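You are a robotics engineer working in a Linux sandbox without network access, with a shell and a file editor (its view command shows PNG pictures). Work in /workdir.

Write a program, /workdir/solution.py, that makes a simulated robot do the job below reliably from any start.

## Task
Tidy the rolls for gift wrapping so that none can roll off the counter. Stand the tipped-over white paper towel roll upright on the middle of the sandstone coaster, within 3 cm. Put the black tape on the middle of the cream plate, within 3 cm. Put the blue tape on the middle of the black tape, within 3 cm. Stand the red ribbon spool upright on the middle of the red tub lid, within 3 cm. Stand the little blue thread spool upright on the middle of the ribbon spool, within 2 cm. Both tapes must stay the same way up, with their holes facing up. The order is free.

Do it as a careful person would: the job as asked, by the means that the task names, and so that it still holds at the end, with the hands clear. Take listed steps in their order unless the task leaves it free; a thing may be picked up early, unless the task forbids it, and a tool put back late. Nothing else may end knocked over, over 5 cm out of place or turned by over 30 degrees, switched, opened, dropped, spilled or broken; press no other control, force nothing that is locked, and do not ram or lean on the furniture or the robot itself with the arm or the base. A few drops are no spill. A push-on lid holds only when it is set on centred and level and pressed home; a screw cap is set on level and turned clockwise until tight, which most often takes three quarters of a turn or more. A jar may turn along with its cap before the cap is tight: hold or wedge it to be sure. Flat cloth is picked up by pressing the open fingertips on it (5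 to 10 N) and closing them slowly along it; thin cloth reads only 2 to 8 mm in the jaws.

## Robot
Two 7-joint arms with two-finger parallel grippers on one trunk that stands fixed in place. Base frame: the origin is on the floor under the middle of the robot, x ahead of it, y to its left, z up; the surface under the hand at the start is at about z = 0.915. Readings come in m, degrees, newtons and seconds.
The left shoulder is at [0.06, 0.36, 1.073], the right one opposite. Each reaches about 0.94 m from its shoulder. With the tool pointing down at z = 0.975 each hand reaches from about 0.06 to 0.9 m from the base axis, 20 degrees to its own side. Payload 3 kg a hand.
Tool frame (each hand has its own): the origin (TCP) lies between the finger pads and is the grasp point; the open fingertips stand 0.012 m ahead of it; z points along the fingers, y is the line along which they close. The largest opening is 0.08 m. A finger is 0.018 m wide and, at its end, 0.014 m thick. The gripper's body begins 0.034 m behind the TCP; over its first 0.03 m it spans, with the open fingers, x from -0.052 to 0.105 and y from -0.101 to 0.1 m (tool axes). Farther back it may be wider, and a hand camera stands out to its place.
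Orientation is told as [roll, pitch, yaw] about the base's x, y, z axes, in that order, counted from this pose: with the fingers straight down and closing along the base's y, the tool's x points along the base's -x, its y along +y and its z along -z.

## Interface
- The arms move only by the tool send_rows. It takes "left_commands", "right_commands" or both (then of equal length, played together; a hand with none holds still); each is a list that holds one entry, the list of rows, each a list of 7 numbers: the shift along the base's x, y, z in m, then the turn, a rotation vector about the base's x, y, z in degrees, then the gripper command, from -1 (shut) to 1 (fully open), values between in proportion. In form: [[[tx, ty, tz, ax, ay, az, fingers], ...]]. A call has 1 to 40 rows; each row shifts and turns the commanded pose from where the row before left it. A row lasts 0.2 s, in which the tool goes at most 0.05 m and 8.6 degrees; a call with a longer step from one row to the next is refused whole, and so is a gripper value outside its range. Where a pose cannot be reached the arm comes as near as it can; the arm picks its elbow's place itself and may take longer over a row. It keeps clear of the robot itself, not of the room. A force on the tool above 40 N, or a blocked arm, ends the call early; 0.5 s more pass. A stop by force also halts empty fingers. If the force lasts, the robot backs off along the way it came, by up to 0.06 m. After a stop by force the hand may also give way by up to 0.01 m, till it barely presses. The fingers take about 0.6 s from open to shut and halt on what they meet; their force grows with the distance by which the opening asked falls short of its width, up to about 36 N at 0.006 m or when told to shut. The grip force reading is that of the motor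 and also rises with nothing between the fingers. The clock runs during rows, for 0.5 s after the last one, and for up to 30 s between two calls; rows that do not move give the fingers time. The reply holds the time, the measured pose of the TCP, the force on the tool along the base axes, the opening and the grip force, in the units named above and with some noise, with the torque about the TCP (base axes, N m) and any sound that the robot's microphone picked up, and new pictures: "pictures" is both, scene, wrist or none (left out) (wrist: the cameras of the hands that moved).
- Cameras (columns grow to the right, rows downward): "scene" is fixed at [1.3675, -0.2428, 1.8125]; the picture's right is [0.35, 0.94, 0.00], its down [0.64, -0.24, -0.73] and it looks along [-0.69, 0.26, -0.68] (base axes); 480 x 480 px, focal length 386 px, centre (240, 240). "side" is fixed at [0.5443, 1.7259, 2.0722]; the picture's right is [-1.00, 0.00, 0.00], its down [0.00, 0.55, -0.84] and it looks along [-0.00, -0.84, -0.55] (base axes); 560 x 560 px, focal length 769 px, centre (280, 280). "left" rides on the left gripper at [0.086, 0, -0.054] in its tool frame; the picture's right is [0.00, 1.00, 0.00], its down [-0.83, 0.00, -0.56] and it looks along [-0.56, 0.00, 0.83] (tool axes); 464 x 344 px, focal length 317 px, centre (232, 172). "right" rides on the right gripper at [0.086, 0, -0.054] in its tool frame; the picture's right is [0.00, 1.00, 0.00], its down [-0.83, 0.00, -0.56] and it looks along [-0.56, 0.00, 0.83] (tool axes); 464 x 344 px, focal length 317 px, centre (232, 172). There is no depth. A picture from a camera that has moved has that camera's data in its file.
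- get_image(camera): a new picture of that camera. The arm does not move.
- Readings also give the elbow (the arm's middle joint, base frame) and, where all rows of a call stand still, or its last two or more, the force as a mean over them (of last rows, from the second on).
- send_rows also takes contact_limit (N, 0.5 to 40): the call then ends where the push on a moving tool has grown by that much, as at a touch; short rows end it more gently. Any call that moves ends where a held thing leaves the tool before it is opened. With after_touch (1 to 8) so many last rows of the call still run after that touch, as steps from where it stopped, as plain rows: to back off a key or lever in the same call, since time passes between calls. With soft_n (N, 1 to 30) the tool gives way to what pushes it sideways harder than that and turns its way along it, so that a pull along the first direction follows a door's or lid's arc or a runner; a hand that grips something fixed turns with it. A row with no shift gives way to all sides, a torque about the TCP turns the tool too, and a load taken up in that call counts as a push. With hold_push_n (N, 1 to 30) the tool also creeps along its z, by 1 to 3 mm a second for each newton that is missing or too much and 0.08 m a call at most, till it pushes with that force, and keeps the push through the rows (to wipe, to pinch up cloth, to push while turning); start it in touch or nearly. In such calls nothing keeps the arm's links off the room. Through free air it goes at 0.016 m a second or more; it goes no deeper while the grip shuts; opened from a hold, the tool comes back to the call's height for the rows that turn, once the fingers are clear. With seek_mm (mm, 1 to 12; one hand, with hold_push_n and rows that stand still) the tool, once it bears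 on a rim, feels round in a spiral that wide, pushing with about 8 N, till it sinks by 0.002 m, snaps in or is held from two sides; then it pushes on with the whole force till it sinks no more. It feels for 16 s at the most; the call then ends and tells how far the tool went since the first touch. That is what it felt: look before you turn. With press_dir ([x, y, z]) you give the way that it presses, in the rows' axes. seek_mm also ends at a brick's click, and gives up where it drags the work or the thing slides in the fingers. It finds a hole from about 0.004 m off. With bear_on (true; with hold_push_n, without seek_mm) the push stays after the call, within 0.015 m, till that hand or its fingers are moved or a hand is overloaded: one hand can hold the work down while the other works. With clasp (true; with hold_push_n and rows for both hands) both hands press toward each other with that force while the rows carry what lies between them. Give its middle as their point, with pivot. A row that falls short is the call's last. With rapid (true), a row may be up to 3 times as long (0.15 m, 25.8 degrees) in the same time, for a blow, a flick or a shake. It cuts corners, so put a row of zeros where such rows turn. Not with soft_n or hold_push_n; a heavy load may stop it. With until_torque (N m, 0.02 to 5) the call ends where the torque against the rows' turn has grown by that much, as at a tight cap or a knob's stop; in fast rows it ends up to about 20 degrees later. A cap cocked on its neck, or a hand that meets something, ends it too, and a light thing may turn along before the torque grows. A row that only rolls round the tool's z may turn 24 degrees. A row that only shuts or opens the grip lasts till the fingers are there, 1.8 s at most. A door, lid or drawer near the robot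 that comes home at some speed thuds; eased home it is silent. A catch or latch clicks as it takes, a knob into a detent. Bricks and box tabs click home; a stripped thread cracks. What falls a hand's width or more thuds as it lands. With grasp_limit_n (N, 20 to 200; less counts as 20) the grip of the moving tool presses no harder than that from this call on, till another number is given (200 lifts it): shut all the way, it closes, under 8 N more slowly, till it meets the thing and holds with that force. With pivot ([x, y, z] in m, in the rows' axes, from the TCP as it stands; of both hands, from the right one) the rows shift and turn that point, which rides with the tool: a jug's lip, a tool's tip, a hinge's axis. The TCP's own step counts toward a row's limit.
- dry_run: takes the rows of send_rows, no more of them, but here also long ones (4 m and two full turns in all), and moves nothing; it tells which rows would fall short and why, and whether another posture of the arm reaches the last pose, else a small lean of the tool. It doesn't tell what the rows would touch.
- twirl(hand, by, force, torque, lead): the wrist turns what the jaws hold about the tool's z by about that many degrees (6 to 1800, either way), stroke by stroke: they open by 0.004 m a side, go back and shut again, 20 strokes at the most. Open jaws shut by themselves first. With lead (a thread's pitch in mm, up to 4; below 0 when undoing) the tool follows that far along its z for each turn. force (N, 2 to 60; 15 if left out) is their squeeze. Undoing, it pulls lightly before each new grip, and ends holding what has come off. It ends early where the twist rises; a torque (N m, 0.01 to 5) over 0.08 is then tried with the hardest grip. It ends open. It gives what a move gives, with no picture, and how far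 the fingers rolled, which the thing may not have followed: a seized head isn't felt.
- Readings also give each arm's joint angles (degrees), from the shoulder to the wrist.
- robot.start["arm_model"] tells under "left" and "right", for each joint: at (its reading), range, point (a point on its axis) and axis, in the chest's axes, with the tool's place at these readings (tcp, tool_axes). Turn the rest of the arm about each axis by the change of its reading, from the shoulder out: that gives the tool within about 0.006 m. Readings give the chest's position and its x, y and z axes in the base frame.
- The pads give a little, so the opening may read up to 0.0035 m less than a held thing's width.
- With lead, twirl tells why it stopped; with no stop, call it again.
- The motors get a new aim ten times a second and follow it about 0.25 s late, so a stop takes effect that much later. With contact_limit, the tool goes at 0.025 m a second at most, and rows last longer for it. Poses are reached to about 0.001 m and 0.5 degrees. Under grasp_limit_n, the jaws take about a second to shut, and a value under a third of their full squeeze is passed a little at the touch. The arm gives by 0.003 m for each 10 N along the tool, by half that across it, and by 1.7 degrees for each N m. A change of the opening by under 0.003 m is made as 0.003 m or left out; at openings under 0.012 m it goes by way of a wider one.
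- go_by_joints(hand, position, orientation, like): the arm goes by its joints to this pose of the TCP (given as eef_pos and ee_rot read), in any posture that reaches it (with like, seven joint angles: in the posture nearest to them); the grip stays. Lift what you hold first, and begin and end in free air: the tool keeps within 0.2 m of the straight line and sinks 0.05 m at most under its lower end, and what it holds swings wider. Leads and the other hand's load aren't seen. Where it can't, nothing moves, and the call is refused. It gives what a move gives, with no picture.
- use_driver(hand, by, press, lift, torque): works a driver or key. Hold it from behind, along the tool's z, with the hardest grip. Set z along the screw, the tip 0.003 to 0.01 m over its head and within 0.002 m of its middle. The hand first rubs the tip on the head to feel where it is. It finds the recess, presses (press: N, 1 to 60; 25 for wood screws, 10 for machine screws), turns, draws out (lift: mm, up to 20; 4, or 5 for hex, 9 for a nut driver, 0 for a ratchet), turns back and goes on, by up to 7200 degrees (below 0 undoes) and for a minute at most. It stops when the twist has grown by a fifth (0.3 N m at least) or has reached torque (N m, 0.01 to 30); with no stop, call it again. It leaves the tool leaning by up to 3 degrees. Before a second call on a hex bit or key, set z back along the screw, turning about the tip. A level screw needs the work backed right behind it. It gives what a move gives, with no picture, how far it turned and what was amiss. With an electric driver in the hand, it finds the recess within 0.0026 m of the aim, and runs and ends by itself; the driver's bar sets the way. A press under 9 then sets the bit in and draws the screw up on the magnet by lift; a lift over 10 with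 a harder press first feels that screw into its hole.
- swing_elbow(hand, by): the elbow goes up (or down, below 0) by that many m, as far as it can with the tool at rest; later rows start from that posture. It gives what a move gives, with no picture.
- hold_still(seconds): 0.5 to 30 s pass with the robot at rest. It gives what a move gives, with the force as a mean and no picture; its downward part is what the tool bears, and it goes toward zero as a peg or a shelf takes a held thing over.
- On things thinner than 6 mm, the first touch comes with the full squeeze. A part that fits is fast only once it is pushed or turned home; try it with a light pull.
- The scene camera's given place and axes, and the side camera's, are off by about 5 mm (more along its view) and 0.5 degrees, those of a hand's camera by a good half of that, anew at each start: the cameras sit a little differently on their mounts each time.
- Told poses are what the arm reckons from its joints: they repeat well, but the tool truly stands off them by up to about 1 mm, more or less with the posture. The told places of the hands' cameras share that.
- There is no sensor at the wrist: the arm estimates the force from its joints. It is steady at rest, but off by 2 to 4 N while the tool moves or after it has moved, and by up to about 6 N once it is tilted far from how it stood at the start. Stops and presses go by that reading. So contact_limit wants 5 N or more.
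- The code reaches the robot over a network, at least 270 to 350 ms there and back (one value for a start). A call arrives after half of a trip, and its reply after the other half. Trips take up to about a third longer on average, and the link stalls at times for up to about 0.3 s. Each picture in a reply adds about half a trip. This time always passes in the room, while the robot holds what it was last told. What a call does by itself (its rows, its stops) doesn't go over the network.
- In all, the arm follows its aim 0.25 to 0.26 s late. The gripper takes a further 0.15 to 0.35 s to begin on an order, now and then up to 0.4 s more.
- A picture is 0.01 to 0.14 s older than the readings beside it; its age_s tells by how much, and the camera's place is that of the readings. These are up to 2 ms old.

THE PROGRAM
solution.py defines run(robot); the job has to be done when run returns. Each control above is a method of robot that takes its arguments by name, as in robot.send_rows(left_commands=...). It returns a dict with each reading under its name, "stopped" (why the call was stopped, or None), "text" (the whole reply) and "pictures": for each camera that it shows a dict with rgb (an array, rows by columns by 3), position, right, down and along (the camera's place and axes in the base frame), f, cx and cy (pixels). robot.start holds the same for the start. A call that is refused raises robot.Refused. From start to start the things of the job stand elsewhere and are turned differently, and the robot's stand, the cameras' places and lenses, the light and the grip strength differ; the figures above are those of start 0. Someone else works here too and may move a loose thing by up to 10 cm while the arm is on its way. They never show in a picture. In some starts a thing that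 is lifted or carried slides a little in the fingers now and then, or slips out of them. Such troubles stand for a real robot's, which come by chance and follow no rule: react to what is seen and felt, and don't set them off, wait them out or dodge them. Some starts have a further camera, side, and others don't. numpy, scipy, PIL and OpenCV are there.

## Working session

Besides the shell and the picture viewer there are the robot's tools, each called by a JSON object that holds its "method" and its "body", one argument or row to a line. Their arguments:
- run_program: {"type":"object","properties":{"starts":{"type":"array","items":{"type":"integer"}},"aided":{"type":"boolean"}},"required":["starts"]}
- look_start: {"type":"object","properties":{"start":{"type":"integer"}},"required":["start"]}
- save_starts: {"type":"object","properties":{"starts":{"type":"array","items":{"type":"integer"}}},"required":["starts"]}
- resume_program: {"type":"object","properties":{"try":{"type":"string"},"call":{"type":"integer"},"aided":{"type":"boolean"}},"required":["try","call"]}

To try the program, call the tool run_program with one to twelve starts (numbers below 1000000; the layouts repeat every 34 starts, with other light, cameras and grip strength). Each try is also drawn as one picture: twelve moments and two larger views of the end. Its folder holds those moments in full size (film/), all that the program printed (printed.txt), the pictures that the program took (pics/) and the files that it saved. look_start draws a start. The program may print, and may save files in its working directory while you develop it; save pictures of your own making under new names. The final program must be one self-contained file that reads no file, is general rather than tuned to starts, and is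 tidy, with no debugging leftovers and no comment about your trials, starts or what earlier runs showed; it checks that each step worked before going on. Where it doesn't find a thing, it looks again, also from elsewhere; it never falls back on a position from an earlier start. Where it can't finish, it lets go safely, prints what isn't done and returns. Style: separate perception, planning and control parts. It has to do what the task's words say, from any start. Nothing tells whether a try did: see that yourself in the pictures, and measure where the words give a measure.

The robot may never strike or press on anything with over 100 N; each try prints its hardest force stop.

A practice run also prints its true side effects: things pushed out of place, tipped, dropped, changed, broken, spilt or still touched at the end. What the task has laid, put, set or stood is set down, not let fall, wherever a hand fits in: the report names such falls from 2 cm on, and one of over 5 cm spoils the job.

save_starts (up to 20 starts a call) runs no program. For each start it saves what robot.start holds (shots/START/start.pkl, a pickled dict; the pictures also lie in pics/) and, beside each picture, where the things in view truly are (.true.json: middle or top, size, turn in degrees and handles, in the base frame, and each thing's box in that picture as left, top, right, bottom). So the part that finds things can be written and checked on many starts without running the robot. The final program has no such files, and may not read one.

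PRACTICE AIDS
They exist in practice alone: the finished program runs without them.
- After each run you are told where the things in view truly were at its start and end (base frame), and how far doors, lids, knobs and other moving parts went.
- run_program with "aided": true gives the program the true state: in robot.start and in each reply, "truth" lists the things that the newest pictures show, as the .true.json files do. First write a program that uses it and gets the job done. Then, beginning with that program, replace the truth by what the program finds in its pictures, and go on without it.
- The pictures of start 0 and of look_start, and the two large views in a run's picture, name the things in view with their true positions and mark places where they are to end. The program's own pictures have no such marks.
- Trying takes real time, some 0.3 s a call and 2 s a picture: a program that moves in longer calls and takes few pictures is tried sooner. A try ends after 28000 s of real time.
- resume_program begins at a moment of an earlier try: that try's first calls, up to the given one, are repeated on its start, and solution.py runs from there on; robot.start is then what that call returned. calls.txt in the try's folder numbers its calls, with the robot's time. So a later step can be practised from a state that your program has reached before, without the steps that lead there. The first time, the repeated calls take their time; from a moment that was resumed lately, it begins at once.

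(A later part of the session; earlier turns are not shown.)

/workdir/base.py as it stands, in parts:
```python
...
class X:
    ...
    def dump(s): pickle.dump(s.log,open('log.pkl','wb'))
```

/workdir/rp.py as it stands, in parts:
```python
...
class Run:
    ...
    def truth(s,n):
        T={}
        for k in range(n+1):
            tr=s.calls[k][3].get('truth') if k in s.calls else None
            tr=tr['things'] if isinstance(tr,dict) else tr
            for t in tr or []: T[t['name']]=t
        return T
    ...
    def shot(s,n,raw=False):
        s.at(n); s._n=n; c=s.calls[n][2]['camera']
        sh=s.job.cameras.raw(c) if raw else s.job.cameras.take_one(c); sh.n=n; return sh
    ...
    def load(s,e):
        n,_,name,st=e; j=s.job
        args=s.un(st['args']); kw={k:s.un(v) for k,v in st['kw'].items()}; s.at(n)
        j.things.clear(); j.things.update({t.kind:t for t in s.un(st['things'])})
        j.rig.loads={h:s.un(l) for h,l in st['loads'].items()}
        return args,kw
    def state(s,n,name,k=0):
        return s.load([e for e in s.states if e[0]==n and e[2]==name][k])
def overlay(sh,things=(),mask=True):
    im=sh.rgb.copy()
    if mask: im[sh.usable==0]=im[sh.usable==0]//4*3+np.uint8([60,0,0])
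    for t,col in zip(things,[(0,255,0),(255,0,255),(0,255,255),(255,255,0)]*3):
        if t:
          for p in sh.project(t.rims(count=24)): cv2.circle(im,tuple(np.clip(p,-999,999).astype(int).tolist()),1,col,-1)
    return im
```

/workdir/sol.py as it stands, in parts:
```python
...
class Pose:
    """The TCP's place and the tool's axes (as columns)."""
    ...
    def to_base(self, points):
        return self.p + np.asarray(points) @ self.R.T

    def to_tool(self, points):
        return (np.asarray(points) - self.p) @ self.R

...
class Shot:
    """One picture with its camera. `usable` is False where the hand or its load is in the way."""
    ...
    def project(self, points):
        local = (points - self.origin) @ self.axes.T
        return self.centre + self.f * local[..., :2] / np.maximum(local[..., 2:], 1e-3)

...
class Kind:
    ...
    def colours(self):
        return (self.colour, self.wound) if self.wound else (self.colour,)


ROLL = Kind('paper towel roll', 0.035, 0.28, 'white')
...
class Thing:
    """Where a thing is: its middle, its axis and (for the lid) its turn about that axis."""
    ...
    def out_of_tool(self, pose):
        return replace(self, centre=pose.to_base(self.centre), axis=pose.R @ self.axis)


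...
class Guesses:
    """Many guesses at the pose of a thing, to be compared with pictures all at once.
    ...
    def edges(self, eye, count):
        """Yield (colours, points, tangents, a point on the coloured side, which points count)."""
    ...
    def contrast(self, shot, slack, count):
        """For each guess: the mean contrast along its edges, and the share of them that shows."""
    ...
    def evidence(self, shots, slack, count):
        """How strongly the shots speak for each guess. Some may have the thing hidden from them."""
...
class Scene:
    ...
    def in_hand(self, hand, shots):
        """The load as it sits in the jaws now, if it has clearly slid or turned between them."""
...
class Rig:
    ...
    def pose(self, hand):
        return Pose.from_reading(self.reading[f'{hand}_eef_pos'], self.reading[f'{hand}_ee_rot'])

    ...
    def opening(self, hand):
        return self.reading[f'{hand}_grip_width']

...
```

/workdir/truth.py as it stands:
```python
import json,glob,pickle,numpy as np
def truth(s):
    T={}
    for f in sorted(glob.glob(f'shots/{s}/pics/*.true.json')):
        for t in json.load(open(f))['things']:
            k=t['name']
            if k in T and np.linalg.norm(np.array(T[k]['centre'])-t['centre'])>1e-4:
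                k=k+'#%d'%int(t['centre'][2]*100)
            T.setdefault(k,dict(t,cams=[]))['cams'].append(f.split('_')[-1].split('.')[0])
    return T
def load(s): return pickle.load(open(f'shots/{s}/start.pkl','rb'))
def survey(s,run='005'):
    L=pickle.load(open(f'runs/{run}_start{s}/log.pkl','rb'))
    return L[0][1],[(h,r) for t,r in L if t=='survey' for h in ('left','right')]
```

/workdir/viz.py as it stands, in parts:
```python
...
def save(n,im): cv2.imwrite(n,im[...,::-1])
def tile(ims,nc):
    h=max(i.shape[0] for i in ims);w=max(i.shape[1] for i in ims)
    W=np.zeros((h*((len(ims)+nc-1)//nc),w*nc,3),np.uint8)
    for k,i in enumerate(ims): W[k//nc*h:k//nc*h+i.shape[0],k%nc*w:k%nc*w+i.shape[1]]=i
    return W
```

```bash
cd /workdir && cat > t_ih.py <<'EOF'
from rp import *
r=Run('017',133)
(hand,shots),_=r.state(178,'in_hand'); j=r.job
held=j.rig.held(hand); f=j.scene.in_hand(hand,shots).out_of_tool(j.rig.pose(hand))
ims=[overlay(s,[held,f]) for s in shots]
ims+= [np.dstack([s.colours['white']]*3) for s in shots]
save('v.png',tile(ims,4))
for t in (held,f):
  sq=replace(ROLL,radius=0.9*ROLL.radius)
  g=Guesses(sq,t.centre[None],t.axis)
  print([np.round(np.ravel(g.contrast(s,0.006,12)),2) for s in shots],g.evidence(shots,0.006,12))
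EOF
cat viz.py; python3 t_ih.py
```

```text
import numpy as np,cv2
from truth import *
def proj(p,P):
    d=np.asarray(P,float)-p['position']
    z=d@p['along']
    return np.stack([p['cx']+p['f']*(d@p['right'])/z,p['cy']+p['f']*(d@p['down'])/z],-1)
def ortho(p,z,x0,x1,y0,y1,res=0.002):
    xs=np.arange(x1,x0,-res); ys=np.arange(y1,y0,-res)
    X,Y=np.meshgrid(xs,ys,indexing='ij')
    uv=proj(p,np.stack([X,Y,np.full_like(X,z)],-1)).astype(np.float32)
    return cv2.remap(p['rgb'],uv[...,0]-.5,uv[...,1]-.5,cv2.INTER_LINEAR)
def save(n,im): cv2.imwrite(n,im[...,::-1])
def tile(ims,nc):
    h=max(i.shape[0] for i in ims);w=max(i.shape[1] for i in ims)
    W=np.zeros((h*((len(ims)+nc-1)//nc),w*nc,3),np.uint8)
    for k,i in enumerate(ims): W[k//nc*h:k//nc*h+i.shape[0],k%nc*w:k%nc*w+i.shape[1]]=i
    return W
[array([0.24, 0.48]), array([0., 0.]), array([0.03, 0.46]), array([0.01, 0.39])] [0.005]
[array([0.27, 0.11]), array([0., 0.]), array([0.48, 0.2 ]), array([0.45, 0.15])] [0.303]
```

View /workdir/v.png

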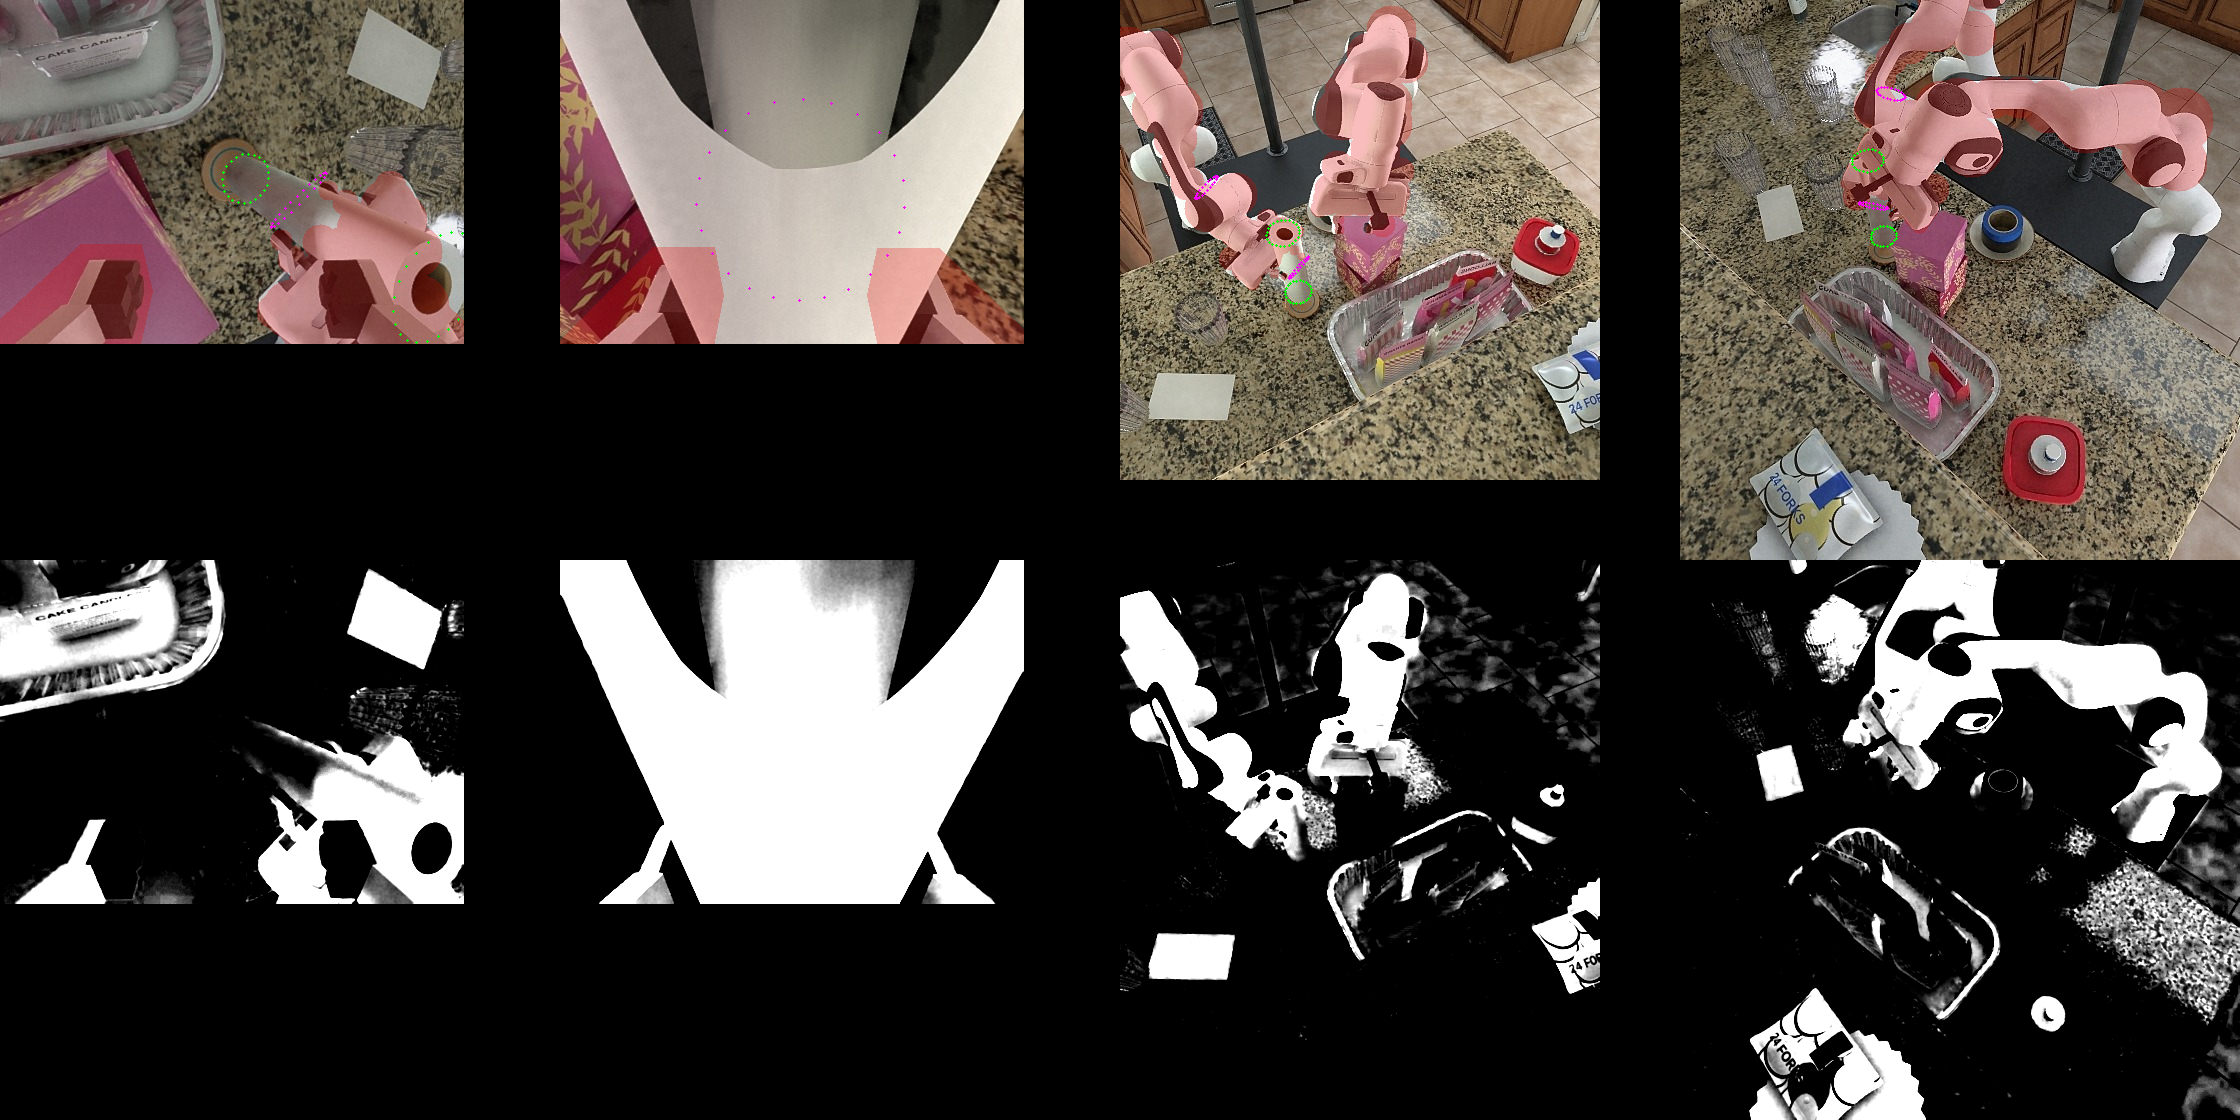

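```bash
cd /workdir && cat > t_ih2.py <<'EOF'
from rp import *
import glob,re
out=[]
for d in sorted(glob.glob('runs/0*_start*')):
    run,st=re.match(r'runs/(\d+)_start(\d+)',d).groups()
    if int(run)<7 or not os.path.exists(d+'/log.pkl') or 'in_hand' not in open(d+'/log.txt').read(): continue
    r=Run(run,st); last=-99
    for e in [e for e in r.states if e[2]=='in_hand']:
        first=e[0]-last>8; last=e[0]
        if not first: continue
        try: (hand,shots),_=r.load(e)
        except Exception as x: print(run,st,'skip',x); continue
        j=r.job; L=j.rig.loads[hand]; pose=j.rig.pose(hand); t=r.truth(e[0])['paper towel roll']
        c=pose.to_tool(t['centre'])
        print(run,st,e[0],'load',np.round(L.centre*1000),np.round(L.axis,2),'true-load',np.round((c-L.centre)*1000),'tilt',t.get('tilt'),'lean %.0f'%j.rig.held(hand).lean,'w %.1f'%(1000*j.rig.opening(hand)),len(shots))
        out.append(dict(run=run,st=st,n=e[0],hand=hand,pose=(pose.p,pose.R),load=(L.centre,L.axis),truth=t,shots=[dict(vars(s),maps={}) for s in shots]))
pickle.dump(out,open('/tmp/ih.pkl','wb'))
print(t)
EOF
python3 t_ih2.py 2>&1 | cut -c1-170
```

```text
007 13 157 load [ 0. -0.  6.] [ 0.99  0.   -0.11] true-load [10.  0. -2.] tilt 180 lean 0 w 53.9 4
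007 14 158 load [-20.   0.   5.] [ 1. -0. -0.] true-load [ 1. -0. -2.] tilt 180 lean 0 w 53.7 4
007 15 157 load [38. -0. 14.] [-0.98 -0.   -0.2 ] true-load [3. 0. 0.] tilt 180 lean 0 w 53.7 4
007 16 178 load [-20.   1.   6.] [1. 0. 0.] true-load [ 3. -1. -1.] tilt 180 lean 0 w 53.8 4
007 17 141 load [79. -0. 15.] [-0.99  0.   -0.1 ] true-load [ 6.  0. -0.] tilt 180 lean 0 w 54.6 4
007 19 227 load [-21.  -0.   8.] [ 0.99 -0.   -0.1 ] true-load [1. 1. 0.] tilt 180 lean 1 w 55.5 4
007 20 157 load [38. -0. 10.] [-0.99  0.   -0.1 ] true-load [ 6.  0. -0.] tilt 179 lean 0 w 55.0 4
007 21 159 load [18. -0.  7.] [-0.99  0.   -0.11] true-load [5. 0. 0.] tilt 0 lean 0 w 54.2 4
007 22 353 load [-0. -1.  6.] [-0.98 -0.   -0.21] true-load [ 2.  1. -1.] tilt 0 lean 0 w 54.0 4
008 17 161 load [58.  1. 19.] [-0.98 -0.   -0.21] true-load [ 2. -1. 17.] tilt 173 lean 0 w 54.6 4
008 22 161 load [-39.   0.  10.] [ 0.99 -0.   -0.1 ] true-load [-1.  0. -1.] tilt 180 lean 0 w 54.4 4
008 24 165 load [-20.  -0.   5.] [ 1. -0.  0.] true-load [-2.  0. -0.] tilt 180 lean 0 w 55.5 4
008 25 189 load [ 1. -0.  7.] [-1.   -0.    0.01] true-load [ 4. -1. -1.] tilt 180 lean 0 w 55.0 4
008 26 193 load [-19.   0.   9.] [ 0.99 -0.   -0.11] true-load [-1.  0.  8.] tilt 173 lean 0 w 55.4 4
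008 27 214 load [-19.  -0.   7.] [ 1.  -0.  -0.1] true-load [-2.  0. -0.] tilt 180 lean 0 w 53.0 4
008 28 172 load [0. 0. 5.] [ 0.99  0.   -0.1 ] true-load [ 0.  0. -1.] tilt 180 lean 0 w 53.4 4
008 29 179 load [-20.   0.   9.] [ 0.99 -0.   -0.1 ] true-load [-0.  1. -1.] tilt 179 lean 0 w 55.1 4
008 29 209 load [ -0.  -1. 119.] [ 0.  0. -1.] true-load [-5. -1. -1.] tilt 179 lean 0 w 56.0 4
008 30 230 load [-2. -0.  6.] [-0.98  0.01 -0.21] true-load [ 3. -0.  0.] tilt 180 lean 0 w 53.8 4
008 32 161 load [-20.  -1.   6.] [ 1. -0.  0.] true-load [ 2.  1. -1.] tilt 178 lean 0 w 55.9 4
009 23 233 load [19. -1.  9.] [-0.98 -0.   -0.2 ] true-load [-1.  1.  3.] tilt 4 lean 0 w 54.8 4
009 23 255 load [19. -1.  9.] [-0.98 -0.   -0.2 ] true-load [-2.  1.  3.] tilt 4 lean 0 w 54.8 4
009 23 277 load [19. -1.  9.] [-0.98 -0.   -0.2 ] true-load [-1.  1.  4.] tilt 4 lean 0 w 54.8 4
009 23 299 load [19. -1.  9.] [-0.98 -0.   -0.2 ] true-load [-2.  1.  3.] tilt 4 lean 0 w 54.8 4
009 23 315 load [19. -1.  9.] [-0.98 -0.   -0.2 ] true-load [-1.  0.  3.] tilt 4 lean 0 w 54.8 4
009 23 343 load [  1.   1. 119.] [-0.01 -0.01 -1.  ] true-load [-2.  1. -1.] tilt 1 lean 0 w 55.4 4
009 25 161 load [-20.   0.   7.] [ 1.  0. -0.] true-load [ 1. -1. -1.] tilt 180 lean 0 w 54.6 4
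009 30 178 load [-19.   1.   9.] [ 0.99 -0.   -0.11] true-load [ 1. -0. -1.] tilt 180 lean 0 w 53.8 4
009 31 161 load [-19.  -0.   8.] [ 1.    0.01 -0.1 ] true-load [ 0. -0. -0.] tilt 180 lean 0 w 54.3 4
009 32 185 load [1. 0. 6.] [ 1. -0. -0.] true-load [ 0.  0. -1.] tilt 180 lean 0 w 55.4 4
009 33 166 load [0. 1. 5.] [ 0.99  0.   -0.11] true-load [ 1. -1.  0.] tilt 180 lean 0 w 54.7 4
009 34 161 load [1. 0. 5.] [ 0.99  0.   -0.11] true-load [ 3. -1. -1.] tilt 180 lean 0 w 55.6 4
009 35 176 load [-20.  -0.   5.] [ 1. -0. -0.] true-load [-2.  0. -2.] tilt 179 lean 0 w 54.6 4
009 36 162 load [1. 0. 6.] [ 1.  -0.  -0.1] true-load [-1. -0. -1.] tilt 180 lean 0 w 55.1 4
009 37 161 load [59. -0. 13.] [-0.99  0.   -0.11] true-load [ 2. -0. -2.] tilt 179 lean 0 w 55.0 4
009 38 165 load [1. 0. 6.] [ 1.   0.  -0.1] true-load [ 1. -1. -0.] tilt 180 lean 0 w 56.0 4
009 39 248 load [ 0. -1.  6.] [ 0.99  0.   -0.1 ] true-load [1. 1. 2.] tilt 179 lean 0 w 55.2 4
012 40 169 load [59.  0. 11.] [-0.99 -0.   -0.11] true-load [ 2. -0. -0.] tilt 180 lean 0 w 53.6 4
012 41 195 load [1. 0. 6.] [ 0.99  0.   -0.1 ] true-load [-1. -0. -1.] tilt 180 lean 0 w 54.5 4
012 42 166 load [-20.   0.   6.] [ 1.   -0.01 -0.01] true-load [-2.  1. -2.] tilt 179 lean 1 w 54.0 4
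012 43 170 load [ 0. -1.  6.] [ 0.99  0.   -0.1 ] true-load [ 1.  1. -2.] tilt 179 lean 1 w 55.0 4
012 44 173 load [-19.  -0.   7.] [ 0.99 -0.   -0.11] true-load [-1.  1. -1.] tilt 180 lean 0 w 54.1 4
012 45 165 load [41. -0.  6.] [-1.  0. -0.] true-load [-1. -0. -0.] tilt 179 lean 0 w 55.0 4
012 46 189 load [40. -0.  6.] [-1. -0.  0.] true-load [-2. -0. -1.] tilt 180 lean 0 w 55.0 4
012 47 208 load [ 1. -0.  5.] [ 1.   0.  -0.1] true-load [-2.  0.  2.] tilt 179 lean 0 w 54.1 4
012 57 173 load [80.  1. 15.] [-0.99  0.01 -0.11] true-load [ 3. -1. 15.] tilt 171 lean 0 w 55.4 4
012 68 165 load [-0. -0.  6.] [ 0.99 -0.   -0.11] true-load [ 2. -0. -1.] tilt 180 lean 0 w 53.6 4
012 69 173 load [0. 0. 7.] [ 0.98  0.   -0.2 ] true-load [ 0. -1. -1.] tilt 180 lean 0 w 54.2 4
012 73 183 load [ 1. -0.  6.] [ 1.  -0.  -0.1] true-load [ 1. -0. -1.] tilt 180 lean 0 w 53.6 4
013 116 180 load [2. 1. 7.] [ 0.99  0.   -0.11] true-load [ 2. -1. -2.] tilt 180 lean 0 w 53.7 4
013 117 165 load [79.  0. 15.] [-0.99 -0.   -0.11] true-load [ 1. -1.  0.] tilt 180 lean 0 w 54.1 4
013 118 165 load [ 0. -0.  5.] [ 1. -0. -0.] true-load [-0.  0. -0.] tilt 180 lean 0 w 54.0 4
013 119 177 load [18.  0. 10.] [-0.98 -0.   -0.2 ] true-load [-0. -1. -1.] tilt 179 lean 1 w 54.5 4
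013 120 165 load [60. -0.  5.] [-1.    0.    0.01] true-load [ 1. -0. -1.] tilt 179 lean 0 w 54.2 4
013 121 166 load [ 1. -1.  6.] [ 0.99  0.   -0.11] true-load [-1.  1. -0.] tilt 180 lean 0 w 55.1 4
013 122 183 load [-20.   0.   7.] [ 0.99  0.   -0.1 ] true-load [-2. -0. -0.] tilt 180 lean 0 w 54.0 4
013 123 165 load [-1.  0.  6.] [-0.98 -0.   -0.21] true-load [-2. -2. -2.] tilt 0 lean 0 w 52.9 4
013 124 205 load [80. -0.  7.] [-1. -0. -0.] true-load [-0.  1. -0.] tilt 179 lean 0 w 54.6 4
013 126 177 load [40. -0.  7.] [-1.  0.  0.] true-load [ 2.  0. -0.] tilt 179 lean 0 w 54.3 4
013 127 166 load [-19.  -0.   8.] [ 0.99  0.   -0.11] true-load [ 1. -0. -1.] tilt 180 lean 0 w 53.3 4
013 128 165 load [1. 1. 6.] [ 0.98  0.   -0.19] true-load [ 1. -1. -1.] tilt 180 lean 0 w 54.7 4
017 125 165 load [59.  0. 12.] [-0.99 -0.   -0.11] true-load [ 2. -1. -1.] tilt 180 lean 0 w 54.2 4
017 129 185 load [60. -1.  6.] [-1.  0.  0.] true-load [ 3.  1. -1.] tilt 180 lean 1 w 53.8 4
017 130 165 load [-0.  0.  5.] [ 0.99  0.   -0.1 ] true-load [ 1. -2. -1.] tilt 180 lean 0 w 55.4 4
017 131 165 load [-18.  -0.   9.] [ 0.99 -0.   -0.11] true-load [ 0.  0. -1.] tilt 180 lean 0 w 54.9 4
017 132 177 load [-21.  -0.   2.] [-0.98 -0.   -0.21] true-load [-1. -0. -1.] tilt 180 lean 0 w 54.8 4
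017 133 178 load [1. 0. 7.] [ 0.99  0.01 -0.11] true-load [-4. -0.  0.] tilt 179 lean 0 w 54.4 4
017 133 187 load [ 74.   1. -99.] [ 0.41  0.01 -0.91] true-load [-62.  -1. 112.] tilt 101 lean 0 w 54.4 4
017 133 227 load [19.  0.  9.] [-0.99 -0.   -0.11] true-load [ 4. -1.  2.] tilt 178 lean 0 w 54.7 4
017 133 243 load [19.  0.  9.] [-0.99 -0.   -0.11] true-load [ 4. -0.  2.] tilt 178 lean 0 w 54.7 4
017 134 175 load [0. 1. 6.] [-1.   -0.01  0.  ] true-load [ 2. -0. -1.] tilt 1 lean 0 w 54.9 4
017 135 177 load [-41.  -0.  -3.] [-0.98  0.   -0.21] true-load [ 1.  0. -0.] tilt 0 lean 0 w 53.1 4
017 138 166 load [ 1. -0.  6.] [ 0.99  0.   -0.11] true-load [ 2.  0. -1.] tilt 180 lean 0 w 53.8 4
017 139 177 load [79. -0. 14.] [-0.99 -0.   -0.1 ] true-load [ 2.  0. -1.] tilt 179 lean 0 w 54.2 4
017 140 177 load [1. 0. 6.] [ 1.    0.01 -0.1 ] true-load [-1. -0. -1.] tilt 180 lean 0 w 54.3 4
017 156 165 load [-19.   1.   8.] [ 0.99  0.   -0.1 ] true-load [-1. -1. -0.] tilt 180 lean 0 w 55.0 4
{'name': 'paper towel roll', 'centre': [0.569, -0.195, 1.11], 'size': [0.072, 0.068, 0.28], 'yaw': 43.0, 'tilt': 180, 'foot_top_z': [0.97, 1.25]}
```

```bash
cd /workdir && cat > t_ih3.py <<'EOF'
from rp import *
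D=pickle.load(open('/tmp/ih.pkl','rb'))
def mk(d):
    s=Shot.__new__(Shot); vars(s).update(d); return s
ims=[]
for d in D:
    if (d['run'],d['st']) in [('008','17'),('008','26'),('012','57'),('007','13'),('007','15'),('007','22'),('012','69'),('013','117'),('017','135'),('017','132'),('009','31'),('009','39'),('013','123'),('012','46')] or (d['run'],d['n']) in (('008',209),('009',233)):
        sh=[mk(s) for s in d['shots'] if s['camera']==d['hand']][0]
        pose=Pose(*d['pose']); L=Thing(ROLL,*d['load'])
        im=sh.rgb.copy()
        for rad,col in ((0.035,(0,255,0)),(0.028,(255,0,0))):
          g=Guesses(replace(ROLL,radius=rad),pose.to_base(L.centre)[None],pose.R@L.axis)
          for k,(c,p,t,i,cn) in enumerate(g.edges(sh.origin,100)):
            if k>=2:
                for q in sh.project(p[0]): cv2.circle(im,tuple(np.clip(q,-999,999).astype(int).tolist()),2,col,-1)
        cv2.putText(im,'%s/%s t%s'%(d['run'],d['st'],d['truth']['tilt']),(5,20),0,0.6,(255,0,255),2)
        ims.append(im)
save('v.png',tile(ims,4))
EOF
python3 t_ih3.py
```

```text
(no output)
```

View /workdir/v.png

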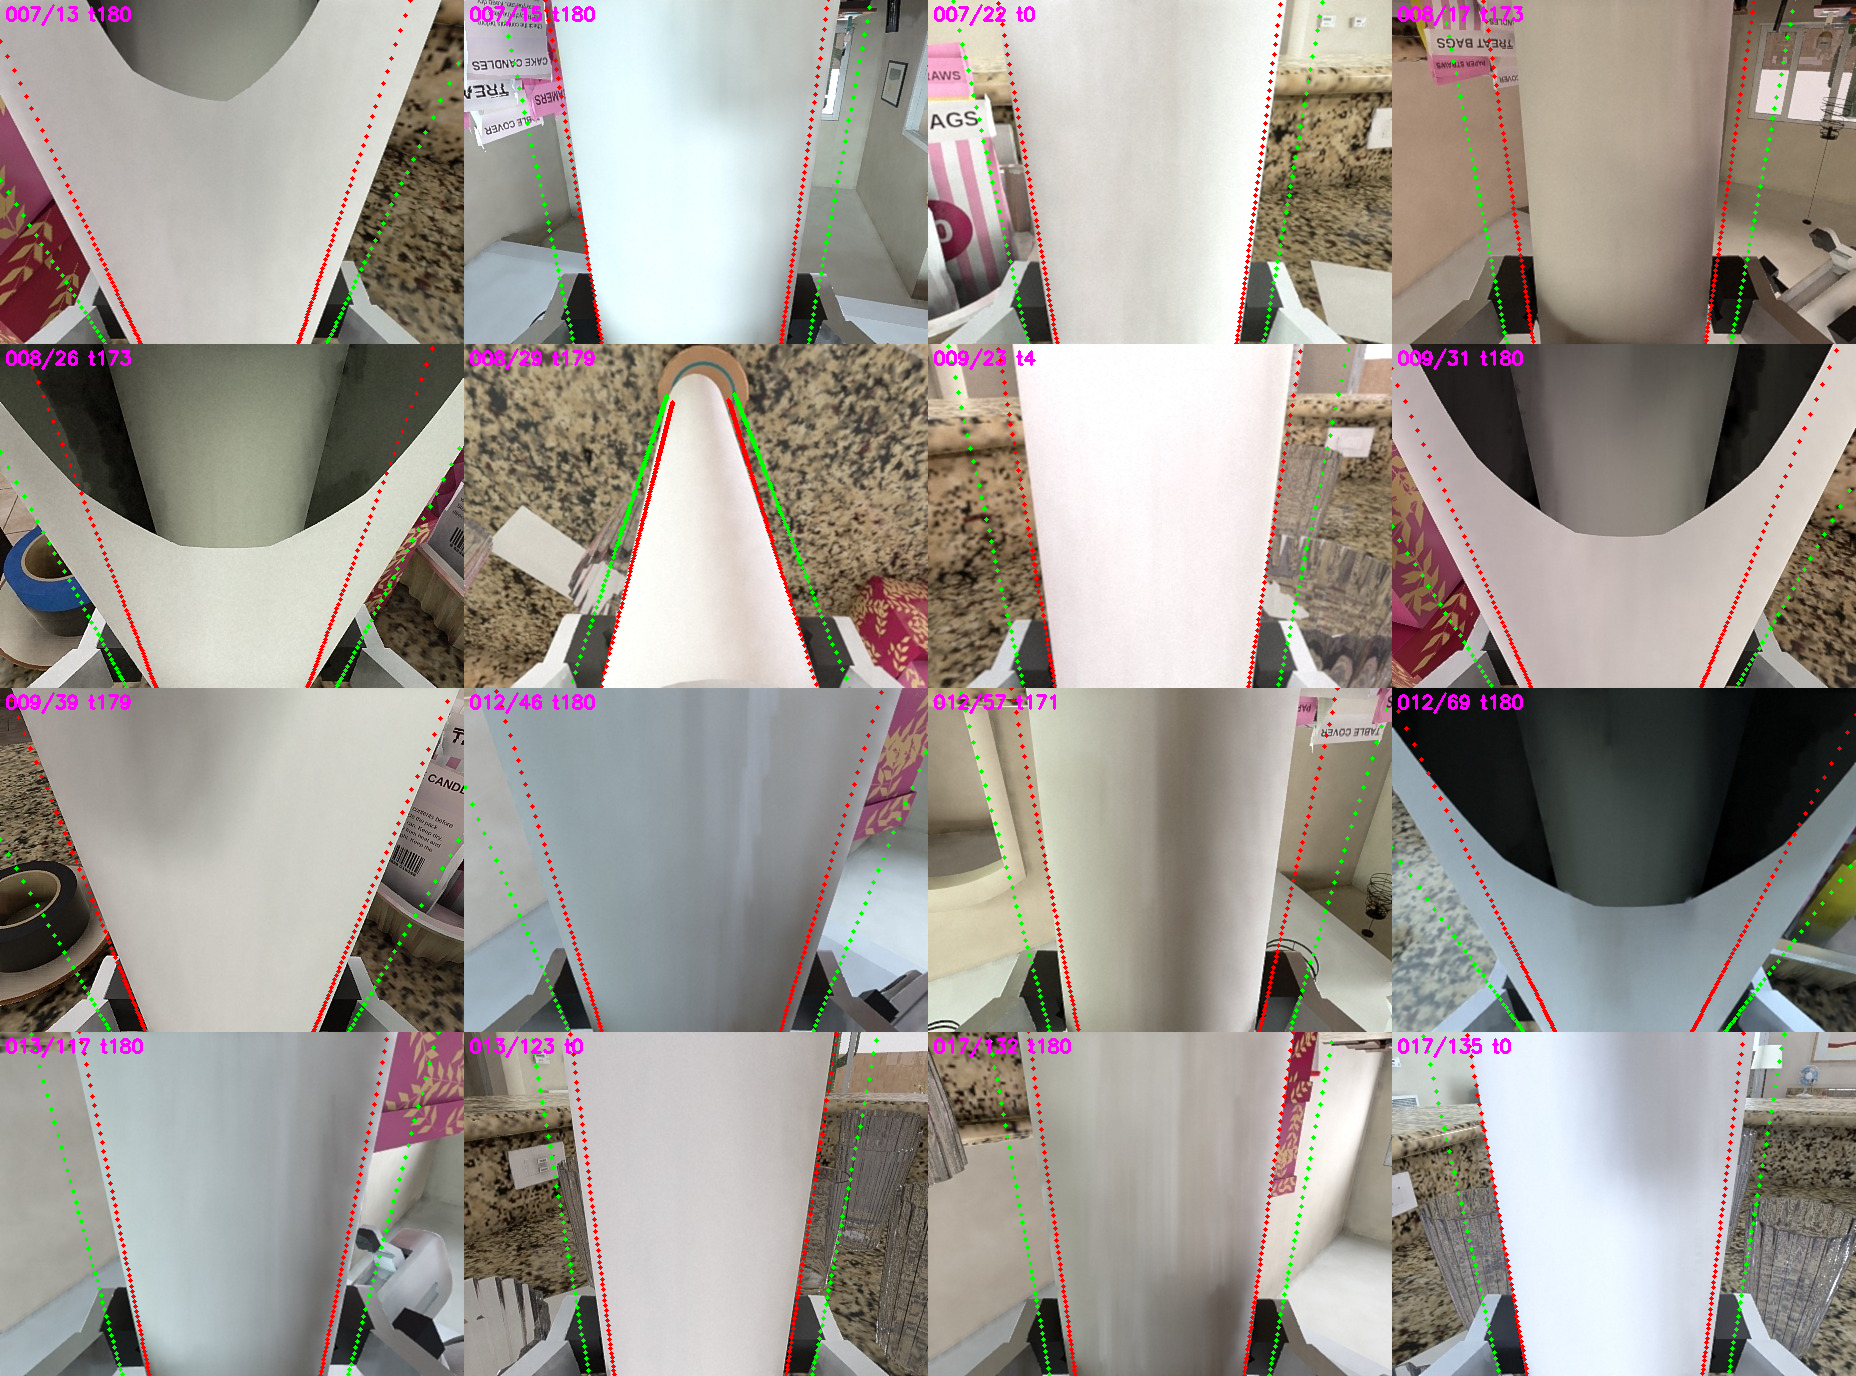

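```bash
cd /workdir && sed -n 80,135p runs/017_start129/log.txt | cut -c1-220; cat > t_sp.py <<'EOF'
from rp import *
import glob,re
for d in sorted(glob.glob('runs/0*_start*')):
    run,st=re.match(r'runs/(\d+)_start(\d+)',d).groups()
    if int(run)<7 or not os.path.exists(d+'/log.pkl'): continue
    r=Run(run,st); N=max(r.calls); a=r.truth(45); b=r.truth(N)
    print(run,st,*['%s>%s'%(a.get(k,{}).get('tilt'),b.get(k,{}).get('tilt')) for k in ('ribbon spool','thread spool')],end=' | ')
EOF
python3 t_sp.py
```

```text
 152.8   #84 send r 18 (399 -521 1360) (0 10 0) q (-5 -20 -13 94 -8 115 -19) F (0 0 0) w 54.0/0 
 153.9   #85 swin r 0 (400 -520 1359) (0 10 0) q (-5 -20 -13 94 -8 115 -19) F (-1 2 -1) w 54.0/0 
 157.6   #86 send l 14 (400 520 1360) (-0 10 -0) q (-11 -20 -9 94 -6 114 -22) F (1 -1 0) w 54.0/0 
 158.7   #87 swin l 0 (400 520 1360) (-0 10 -0) q (-11 -20 -8 94 -6 115 -21) F (1 -0 0) w 54.0/0 
 158.7   transfer ribbon spool (793 535 1018) -> <plan 13 left g(341 407 937)(-0 24 -10) r(793 535 1041)(0 24 -100)> 14.8s
 158.7 pick left ribbon spool 
 176.4   #88 send l 10 (381 399 1029) (0 24 -10) q (-6 -22 2 146 -5 80 -12) F (2 -0 3) w 80.0/0 
 176.4   track ribbon spool [le89] -> <ribbon spool (341 408 935) l0 b0 q0.99 w0.84 err(-0 1 0) t0> 0.0s
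 178.5   #90 send l 4 (359 405 979) (-0 24 -10) q (-6 -22 1 153 -6 71 -13) F (2 -1 2) w 80.0/0 
 178.5   track ribbon spool [le91] -> <ribbon spool (341 408 935) l0 b0 q0.99 w0.84 err(-0 1 0) t0> 0.0s
 180.0   #92 send l 1 (356 405 971) (0 24 -10) q (-6 -21 2 154 -6 70 -12) F (0 -0 2) w 80.0/0 
 182.8   #93 send l 10 (340 409 938) (0 24 -10) q (-7 -20 1 159 -7 64 -12) F (1 0 2) w 80.0/0 
 184.9   #94 send l 1 (340 408 939) (0 24 -10) q (-7 -20 1 159 -7 64 -12) F (0 1 2) w 59.8/37 
 186.5   #95 send l 4 (341 408 987) (0 24 -10) q (-6 -26 1 156 -6 74 -13) F (2 1 0) w 59.8/37 
 186.5 line_up left tub lid
 186.5   best_release left -> [8.60 <(794 536 1042)(0 24 -100)>] 6.5s
 195.9   #96 send l 22 (539 463 1075) (-0 24 -44) q (-5 -1 -1 118 -18 80 -44) F (1 -1 2) w 9.7/0 stopped in row 11 (left hand): the held thing left the tool; the comma
 195.9 SETBACK in line_up the ribbon spool slipped
 196.9   #97 send l 1 (539 464 1075) (-0 24 -44) q (-5 -1 -1 118 -18 80 -44) F (2 -1 1) w 0.0/27 
 196.9 give_up_load left
 196.9 let_go left <ribbon spool (539 463 935) l1 b13 q0.99 w0.84 err(-18 55 0) t180>
 198.7   #98 send l 1 (539 463 1075) (-0 24 -44) q (-5 -1 -1 118 -18 80 -44) F (1 -1 1) w 79.6/0 
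 199.7   #99 send l 1 (543 460 1087) (-0 24 -44) q (-4 -1 -0 116 -18 82 -44) F (2 2 1) w 79.6/0 
 201.3   #100 send l 4 (557 447 1130) (-0 24 -44) q (-4 0 0 108 -17 88 -44) F (2 1 3) w 79.6/0 
 202.7   #101 send l 3 (574 430 1184) (-0 24 -44) q (-2 3 2 97 -17 97 -44) F (1 2 1) w 79.6/0 
 202.7 attempt ribbon spool
 202.7 find_again ribbon spool
 202.7   viewpoint left ribbon spool -> <(460 518 1289)(-0 12 -35)> 0.2s
 205.0   #102 send l 6 (460 519 1290) (-0 12 -35) q (-9 -16 -6 103 -11 101 -51) F (2 1 1) w 79.6/0 
 205.0   viewpoint left ribbon spool -> <(580 344 1282)(-21 21 176)> 0.3s
 211.1   #104 send l 22 (579 344 1280) (-21 21 175) q (16 -19 -6 115 -27 67 -164) F (1 0 1) w 79.6/0 
 211.1   find ribbon spool [le103 le105] -> <ribbon spool (558 408 935) l0 b0 q0.77 w1.20 err(1 0 0) t180> 0.1s
 211.1   look_closely ribbon spool [le103 le105] -> None 0.1s
 217.8   #106 send l 26 (400 520 1362) (0 10 0) q (-15 -20 -6 94 -6 115 -22) F (1 -0 1) w 79.6/0 
 219.0   #107 swin l 0 (400 521 1361) (0 10 0) q (-15 -19 -6 94 -6 115 -22) F (1 0 1) w 79.6/0 
 219.0   transfer ribbon spool (793 535 1018) -> <plan 10 left g(558 408 937)(0 0 -10) r(793 535 1041)(0 0 5)> 0.6s
 219.0 pick left ribbon spool 
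 222.5   #108 send l 10 (557 409 1038) (0 0 -10) q (-7 -6 2 131 0 55 -16) F (1 0 -0) w 79.6/0 
 222.5   track ribbon spool [le109] -> <ribbon spool (558 408 935) l0 b0 q0.75 w0.60 err(1 0 0) t180> 0.0s
 224.5   #110 send l 4 (558 409 982) (0 -0 -10) q (-7 -1 2 134 0 47 -16) F (2 -0 3) w 79.6/0 
 224.5   track ribbon spool [le111] -> <ribbon spool (558 408 935) l0 b0 q0.78 w0.63 err(1 0 0) t180> 0.0s
 226.1   #112 send l 1 (558 408 975) (0 -0 -10) q (-7 -1 2 135 0 46 -16) F (2 0 2) w 79.6/0 
 228.9   #113 send l 10 (557 409 937) (0 -0 -10) q (-7 3 2 136 -0 40 -16) F (1 -0 2) w 79.6/0 
 230.8   #114 send l 1 (557 409 938) (-0 0 -10) q (-7 3 2 136 0 40 -16) F (1 -1 1) w 59.5/37 
 232.4   #115 send l 4 (557 409 988) (-0 0 -10) q (-7 -2 1 134 0 48 -16) F (1 1 1) w 59.5/37 
 232.4 line_up left tub lid
 232.4   best_release left -> [7.00 <(793 535 1041)(-0 0 5)>] 1.1s
 237.3   #116 send l 14 (793 535 1090) (0 0 5) q (-12 43 -3 52 2 86 -9) F (-0 -1 1) w 59.5/37 
 237.3   viewpoint right tub lid -> <(569 128 1346)(0 -24 61)> 0.2s
 242.0   #117 send r 18 (567 128 1347) (-0 -24 61) q (29 20 18 59 0 78 -16) F (-0 2 -0) w 54.0/0 
 242.0   track tub lid [le118 ri119 sc120 si121] -> <tub lid (793 536 1012) l0 b0 q0.95 w1.97 err(1 1 -1) t0> 0.1s
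 246.4   #122 send l 8 (793 536 1058) (-0 -0 5) q (-12 42 -3 59 2 79 -9) F (1 -2 -0) w 59.5/37 
 246.4   track tub lid [le123 ri124 sc125 si126] -> <tub lid (793 536 1012) l0 b0 q0.99 w1.84 err(1 1 -1) t0> 0.1s
 246.4 set_down left (793 535 1018)
 250.7   #127 send l 9 (793 536 1040) (-0 -0 5) q (-12 42 -3 61 2 77 -9) F (1 -1 1) w 59.5/37 stopped in row 7 (left hand): the force on the tool changed by as much
 250.7 let_go left <ribbon spool (793 535 1038) l0 b-175 q0.78 w0.63 err(0 -2 0) t180>
007 13 0>0 0>0 | 007 14 0>0 0>0 | 007 15 0>0 0>0 | 007 16 0>0 0>0 | 007 17 0>90 0>0 | 007 18 0>0 0>0 | 007 19 0>0 0>0 | 007 20 0>0 0>0 | 007 21 0>0 0>0 | 007 22 0>0 0>0 | 008 17 0>0 0>0 | 008 22 0>0 0>0 | 008 23 0>0 0>0 | 008 24 0>0 0>0 | 008 25 0>0 0>0 | 008 26 0>0 0>0 | 008 27 0>0 0>0 | 008 28 0>0 0>0 | 008 29 0>0 0>0 | 008 30 0>0 0>0 | 008 31 0>0 0>0 | 008 32 0>0 0>0 | 009 23 0>0 0>0 | 009 25 0>0 0>0 | 009 30 0>0 0>0 | 009 31 0>0 0>0 | 009 32 0>0 0>0 | 009 33 0>0 0>0 | 009 34 0>0 0>0 | 009 35 0>0 0>0 | 009 36 0>0 0>0 | 009 37 0>0 0>0 | 009 38 0>0 0>0 | 009 39 0>0 0>0 | 012 40 0>0 0>0 | 012 41 0>0 0>0 | 012 42 0>0 0>0 | 012 43 0>0 0>0 | 012 44 0>0 0>0 | 012 45 0>0 0>0 | 012 46 0>0 0>0 | 012 47 0>0 0>0 | 012 57 0>0 0>0 | 012 68 0>0 0>0 | 012 69 0>0 0>0 | 012 73 0>0 0>0 | 013 116 0>0 0>0 | 013 117 0>0 0>0 | 013 118 0>0 0>0 | 013 119 0>0 0>0 | 013 120 0>0 0>0 | 013 121 0>0 0>0 | 013 122 0>0 0>0 | 013 123 0>0 0>0 | 013 124 0>0 0>0 | 013 126 0>0 0>0 | 013 127 0>0 0>0 | 013 128 0>0 0>0 | 014 122 0>0 0>0 | 015 116 0>0 0>0 | 015 119 0>0 0>0 | 015 122 0>0 0>0 | 016 122 0>0 0>0 | 017 125 0>0 0>0 | 017 129 0>180 0>0 | 017 130 0>0 0>0 | 017 131 0>0 0>0 | 017 132 0>0 0>0 | 017 133 0>0 0>0 | 017 134 0>0 0>0 | 017 135 0>0 0>0 | 017 138 0>0 0>0 | 017 139 0>0 0>0 | 017 140 0>0 0>0 | 017 156 0>0 0>0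 | 
```

```bash
cd /workdir && cat > t_v.py <<'EOF'
from rp import *
r=Run('017',129)
ims=[r.shot(n).rgb for n in (89,91,103,105,109,111)]
r=Run('007',17)
print(open(r.d+'/log.txt').read().count('ribbon'))
save('v.png',tile(ims,3))
EOF
python3 t_v.py; sed -n 125,175p runs/007_start17/log.txt | grep -v "#" | cut -c1-200
```

```text
66
 212.1 line_up left tub lid
 212.1   best_release left -> [6.95 <(835 504 1045)(-0 12 -120)>] 0.8s
 216.4 SETBACK in line_up the ribbon spool slipped
 216.4 let_go left <ribbon spool (616 494 935) l0 b47 q0.81 w0.66 err(12 2 -14) t90>
 221.7 attempt ribbon spool
 221.7 find_again ribbon spool
 221.7   viewpoint left ribbon spool -> <(556 611 1295)(-0 8 -63)> 0.2s
 224.1   viewpoint left ribbon spool -> <(700 425 1280)(-19 23 -150)> 0.3s
 228.7   find ribbon spool [le121 le123] -> <ribbon spool (603 493 949) l90 b119 q0.64 w0.76 err(-1 1 0) t90> 0.2s
 228.7   look_closely ribbon spool [le121 le123] -> None 0.1s
 241.3   transfer ribbon spool (834 505 1018) -> None 0.1s
 241.3 move_aside <ribbon spool (603 493 949) l90 b119 q0.64 w0.76 err(-1 1 0) t90> (719 499 981)
 241.3   transfer ribbon spool (630 560 915) -> None 0.1s
 241.3   transfer ribbon spool (520 510 915) -> None 0.1s
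 241.3   transfer ribbon spool (650 290 915) -> None 0.1s
 241.3 SETBACK in move_aside there is no way to move the ribbon spool
 241.3 attempt ribbon spool
 241.3   transfer ribbon spool (834 505 1018) -> None 0.1s
 241.3 move_aside <ribbon spool (603 493 949) l90 b119 q0.64 w0.76 err(-1 1 0) t90> (719 499 981)
 241.3   transfer ribbon spool (630 560 915) -> None 0.1s
 241.3   transfer ribbon spool (520 510 915) -> None 0.1s
 241.3   transfer ribbon spool (650 290 915) -> None 0.1s
 241.3 SETBACK in move_aside there is no way to move the ribbon spool
 241.3 attempt ribbon spool
 241.3   transfer ribbon spool (834 505 1018) -> None 0.1s
 241.3 move_aside <ribbon spool (603 493 949) l90 b119 q0.64 w0.76 err(-1 1 0) t90> (719 499 981)
 241.3   transfer ribbon spool (630 560 915) -> None 0.1s
 241.3   transfer ribbon spool (520 510 915) -> None 0.1s
 241.3   transfer ribbon spool (650 290 915) -> None 0.1s
 241.3 SETBACK in move_aside there is no way to move the ribbon spool
 241.3 attempt ribbon spool
 241.3   transfer ribbon spool (834 505 1018) -> None 0.1s
 241.3 move_aside <ribbon spool (603 493 949) l90 b119 q0.64 w0.76 err(-1 1 0) t90> (719 499 981)
 241.3   transfer ribbon spool (630 560 915) -> None 0.1s
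 241.3   transfer ribbon spool (520 510 915) -> None 0.1s
 241.3   transfer ribbon spool (650 290 915) -> None 0.1s
 241.3 SETBACK in move_aside there is no way to move the ribbon spool
 241.3 attempt ribbon spool
 241.3   transfer ribbon spool (834 505 1018) -> None 0.1s
 241.3 move_aside <ribbon spool (603 493 949) l90 b119 q0.64 w0.76 err(-1 1 0) t90> (719 499 981)
 241.3   transfer ribbon spool (630 560 915) -> None 0.1s
```

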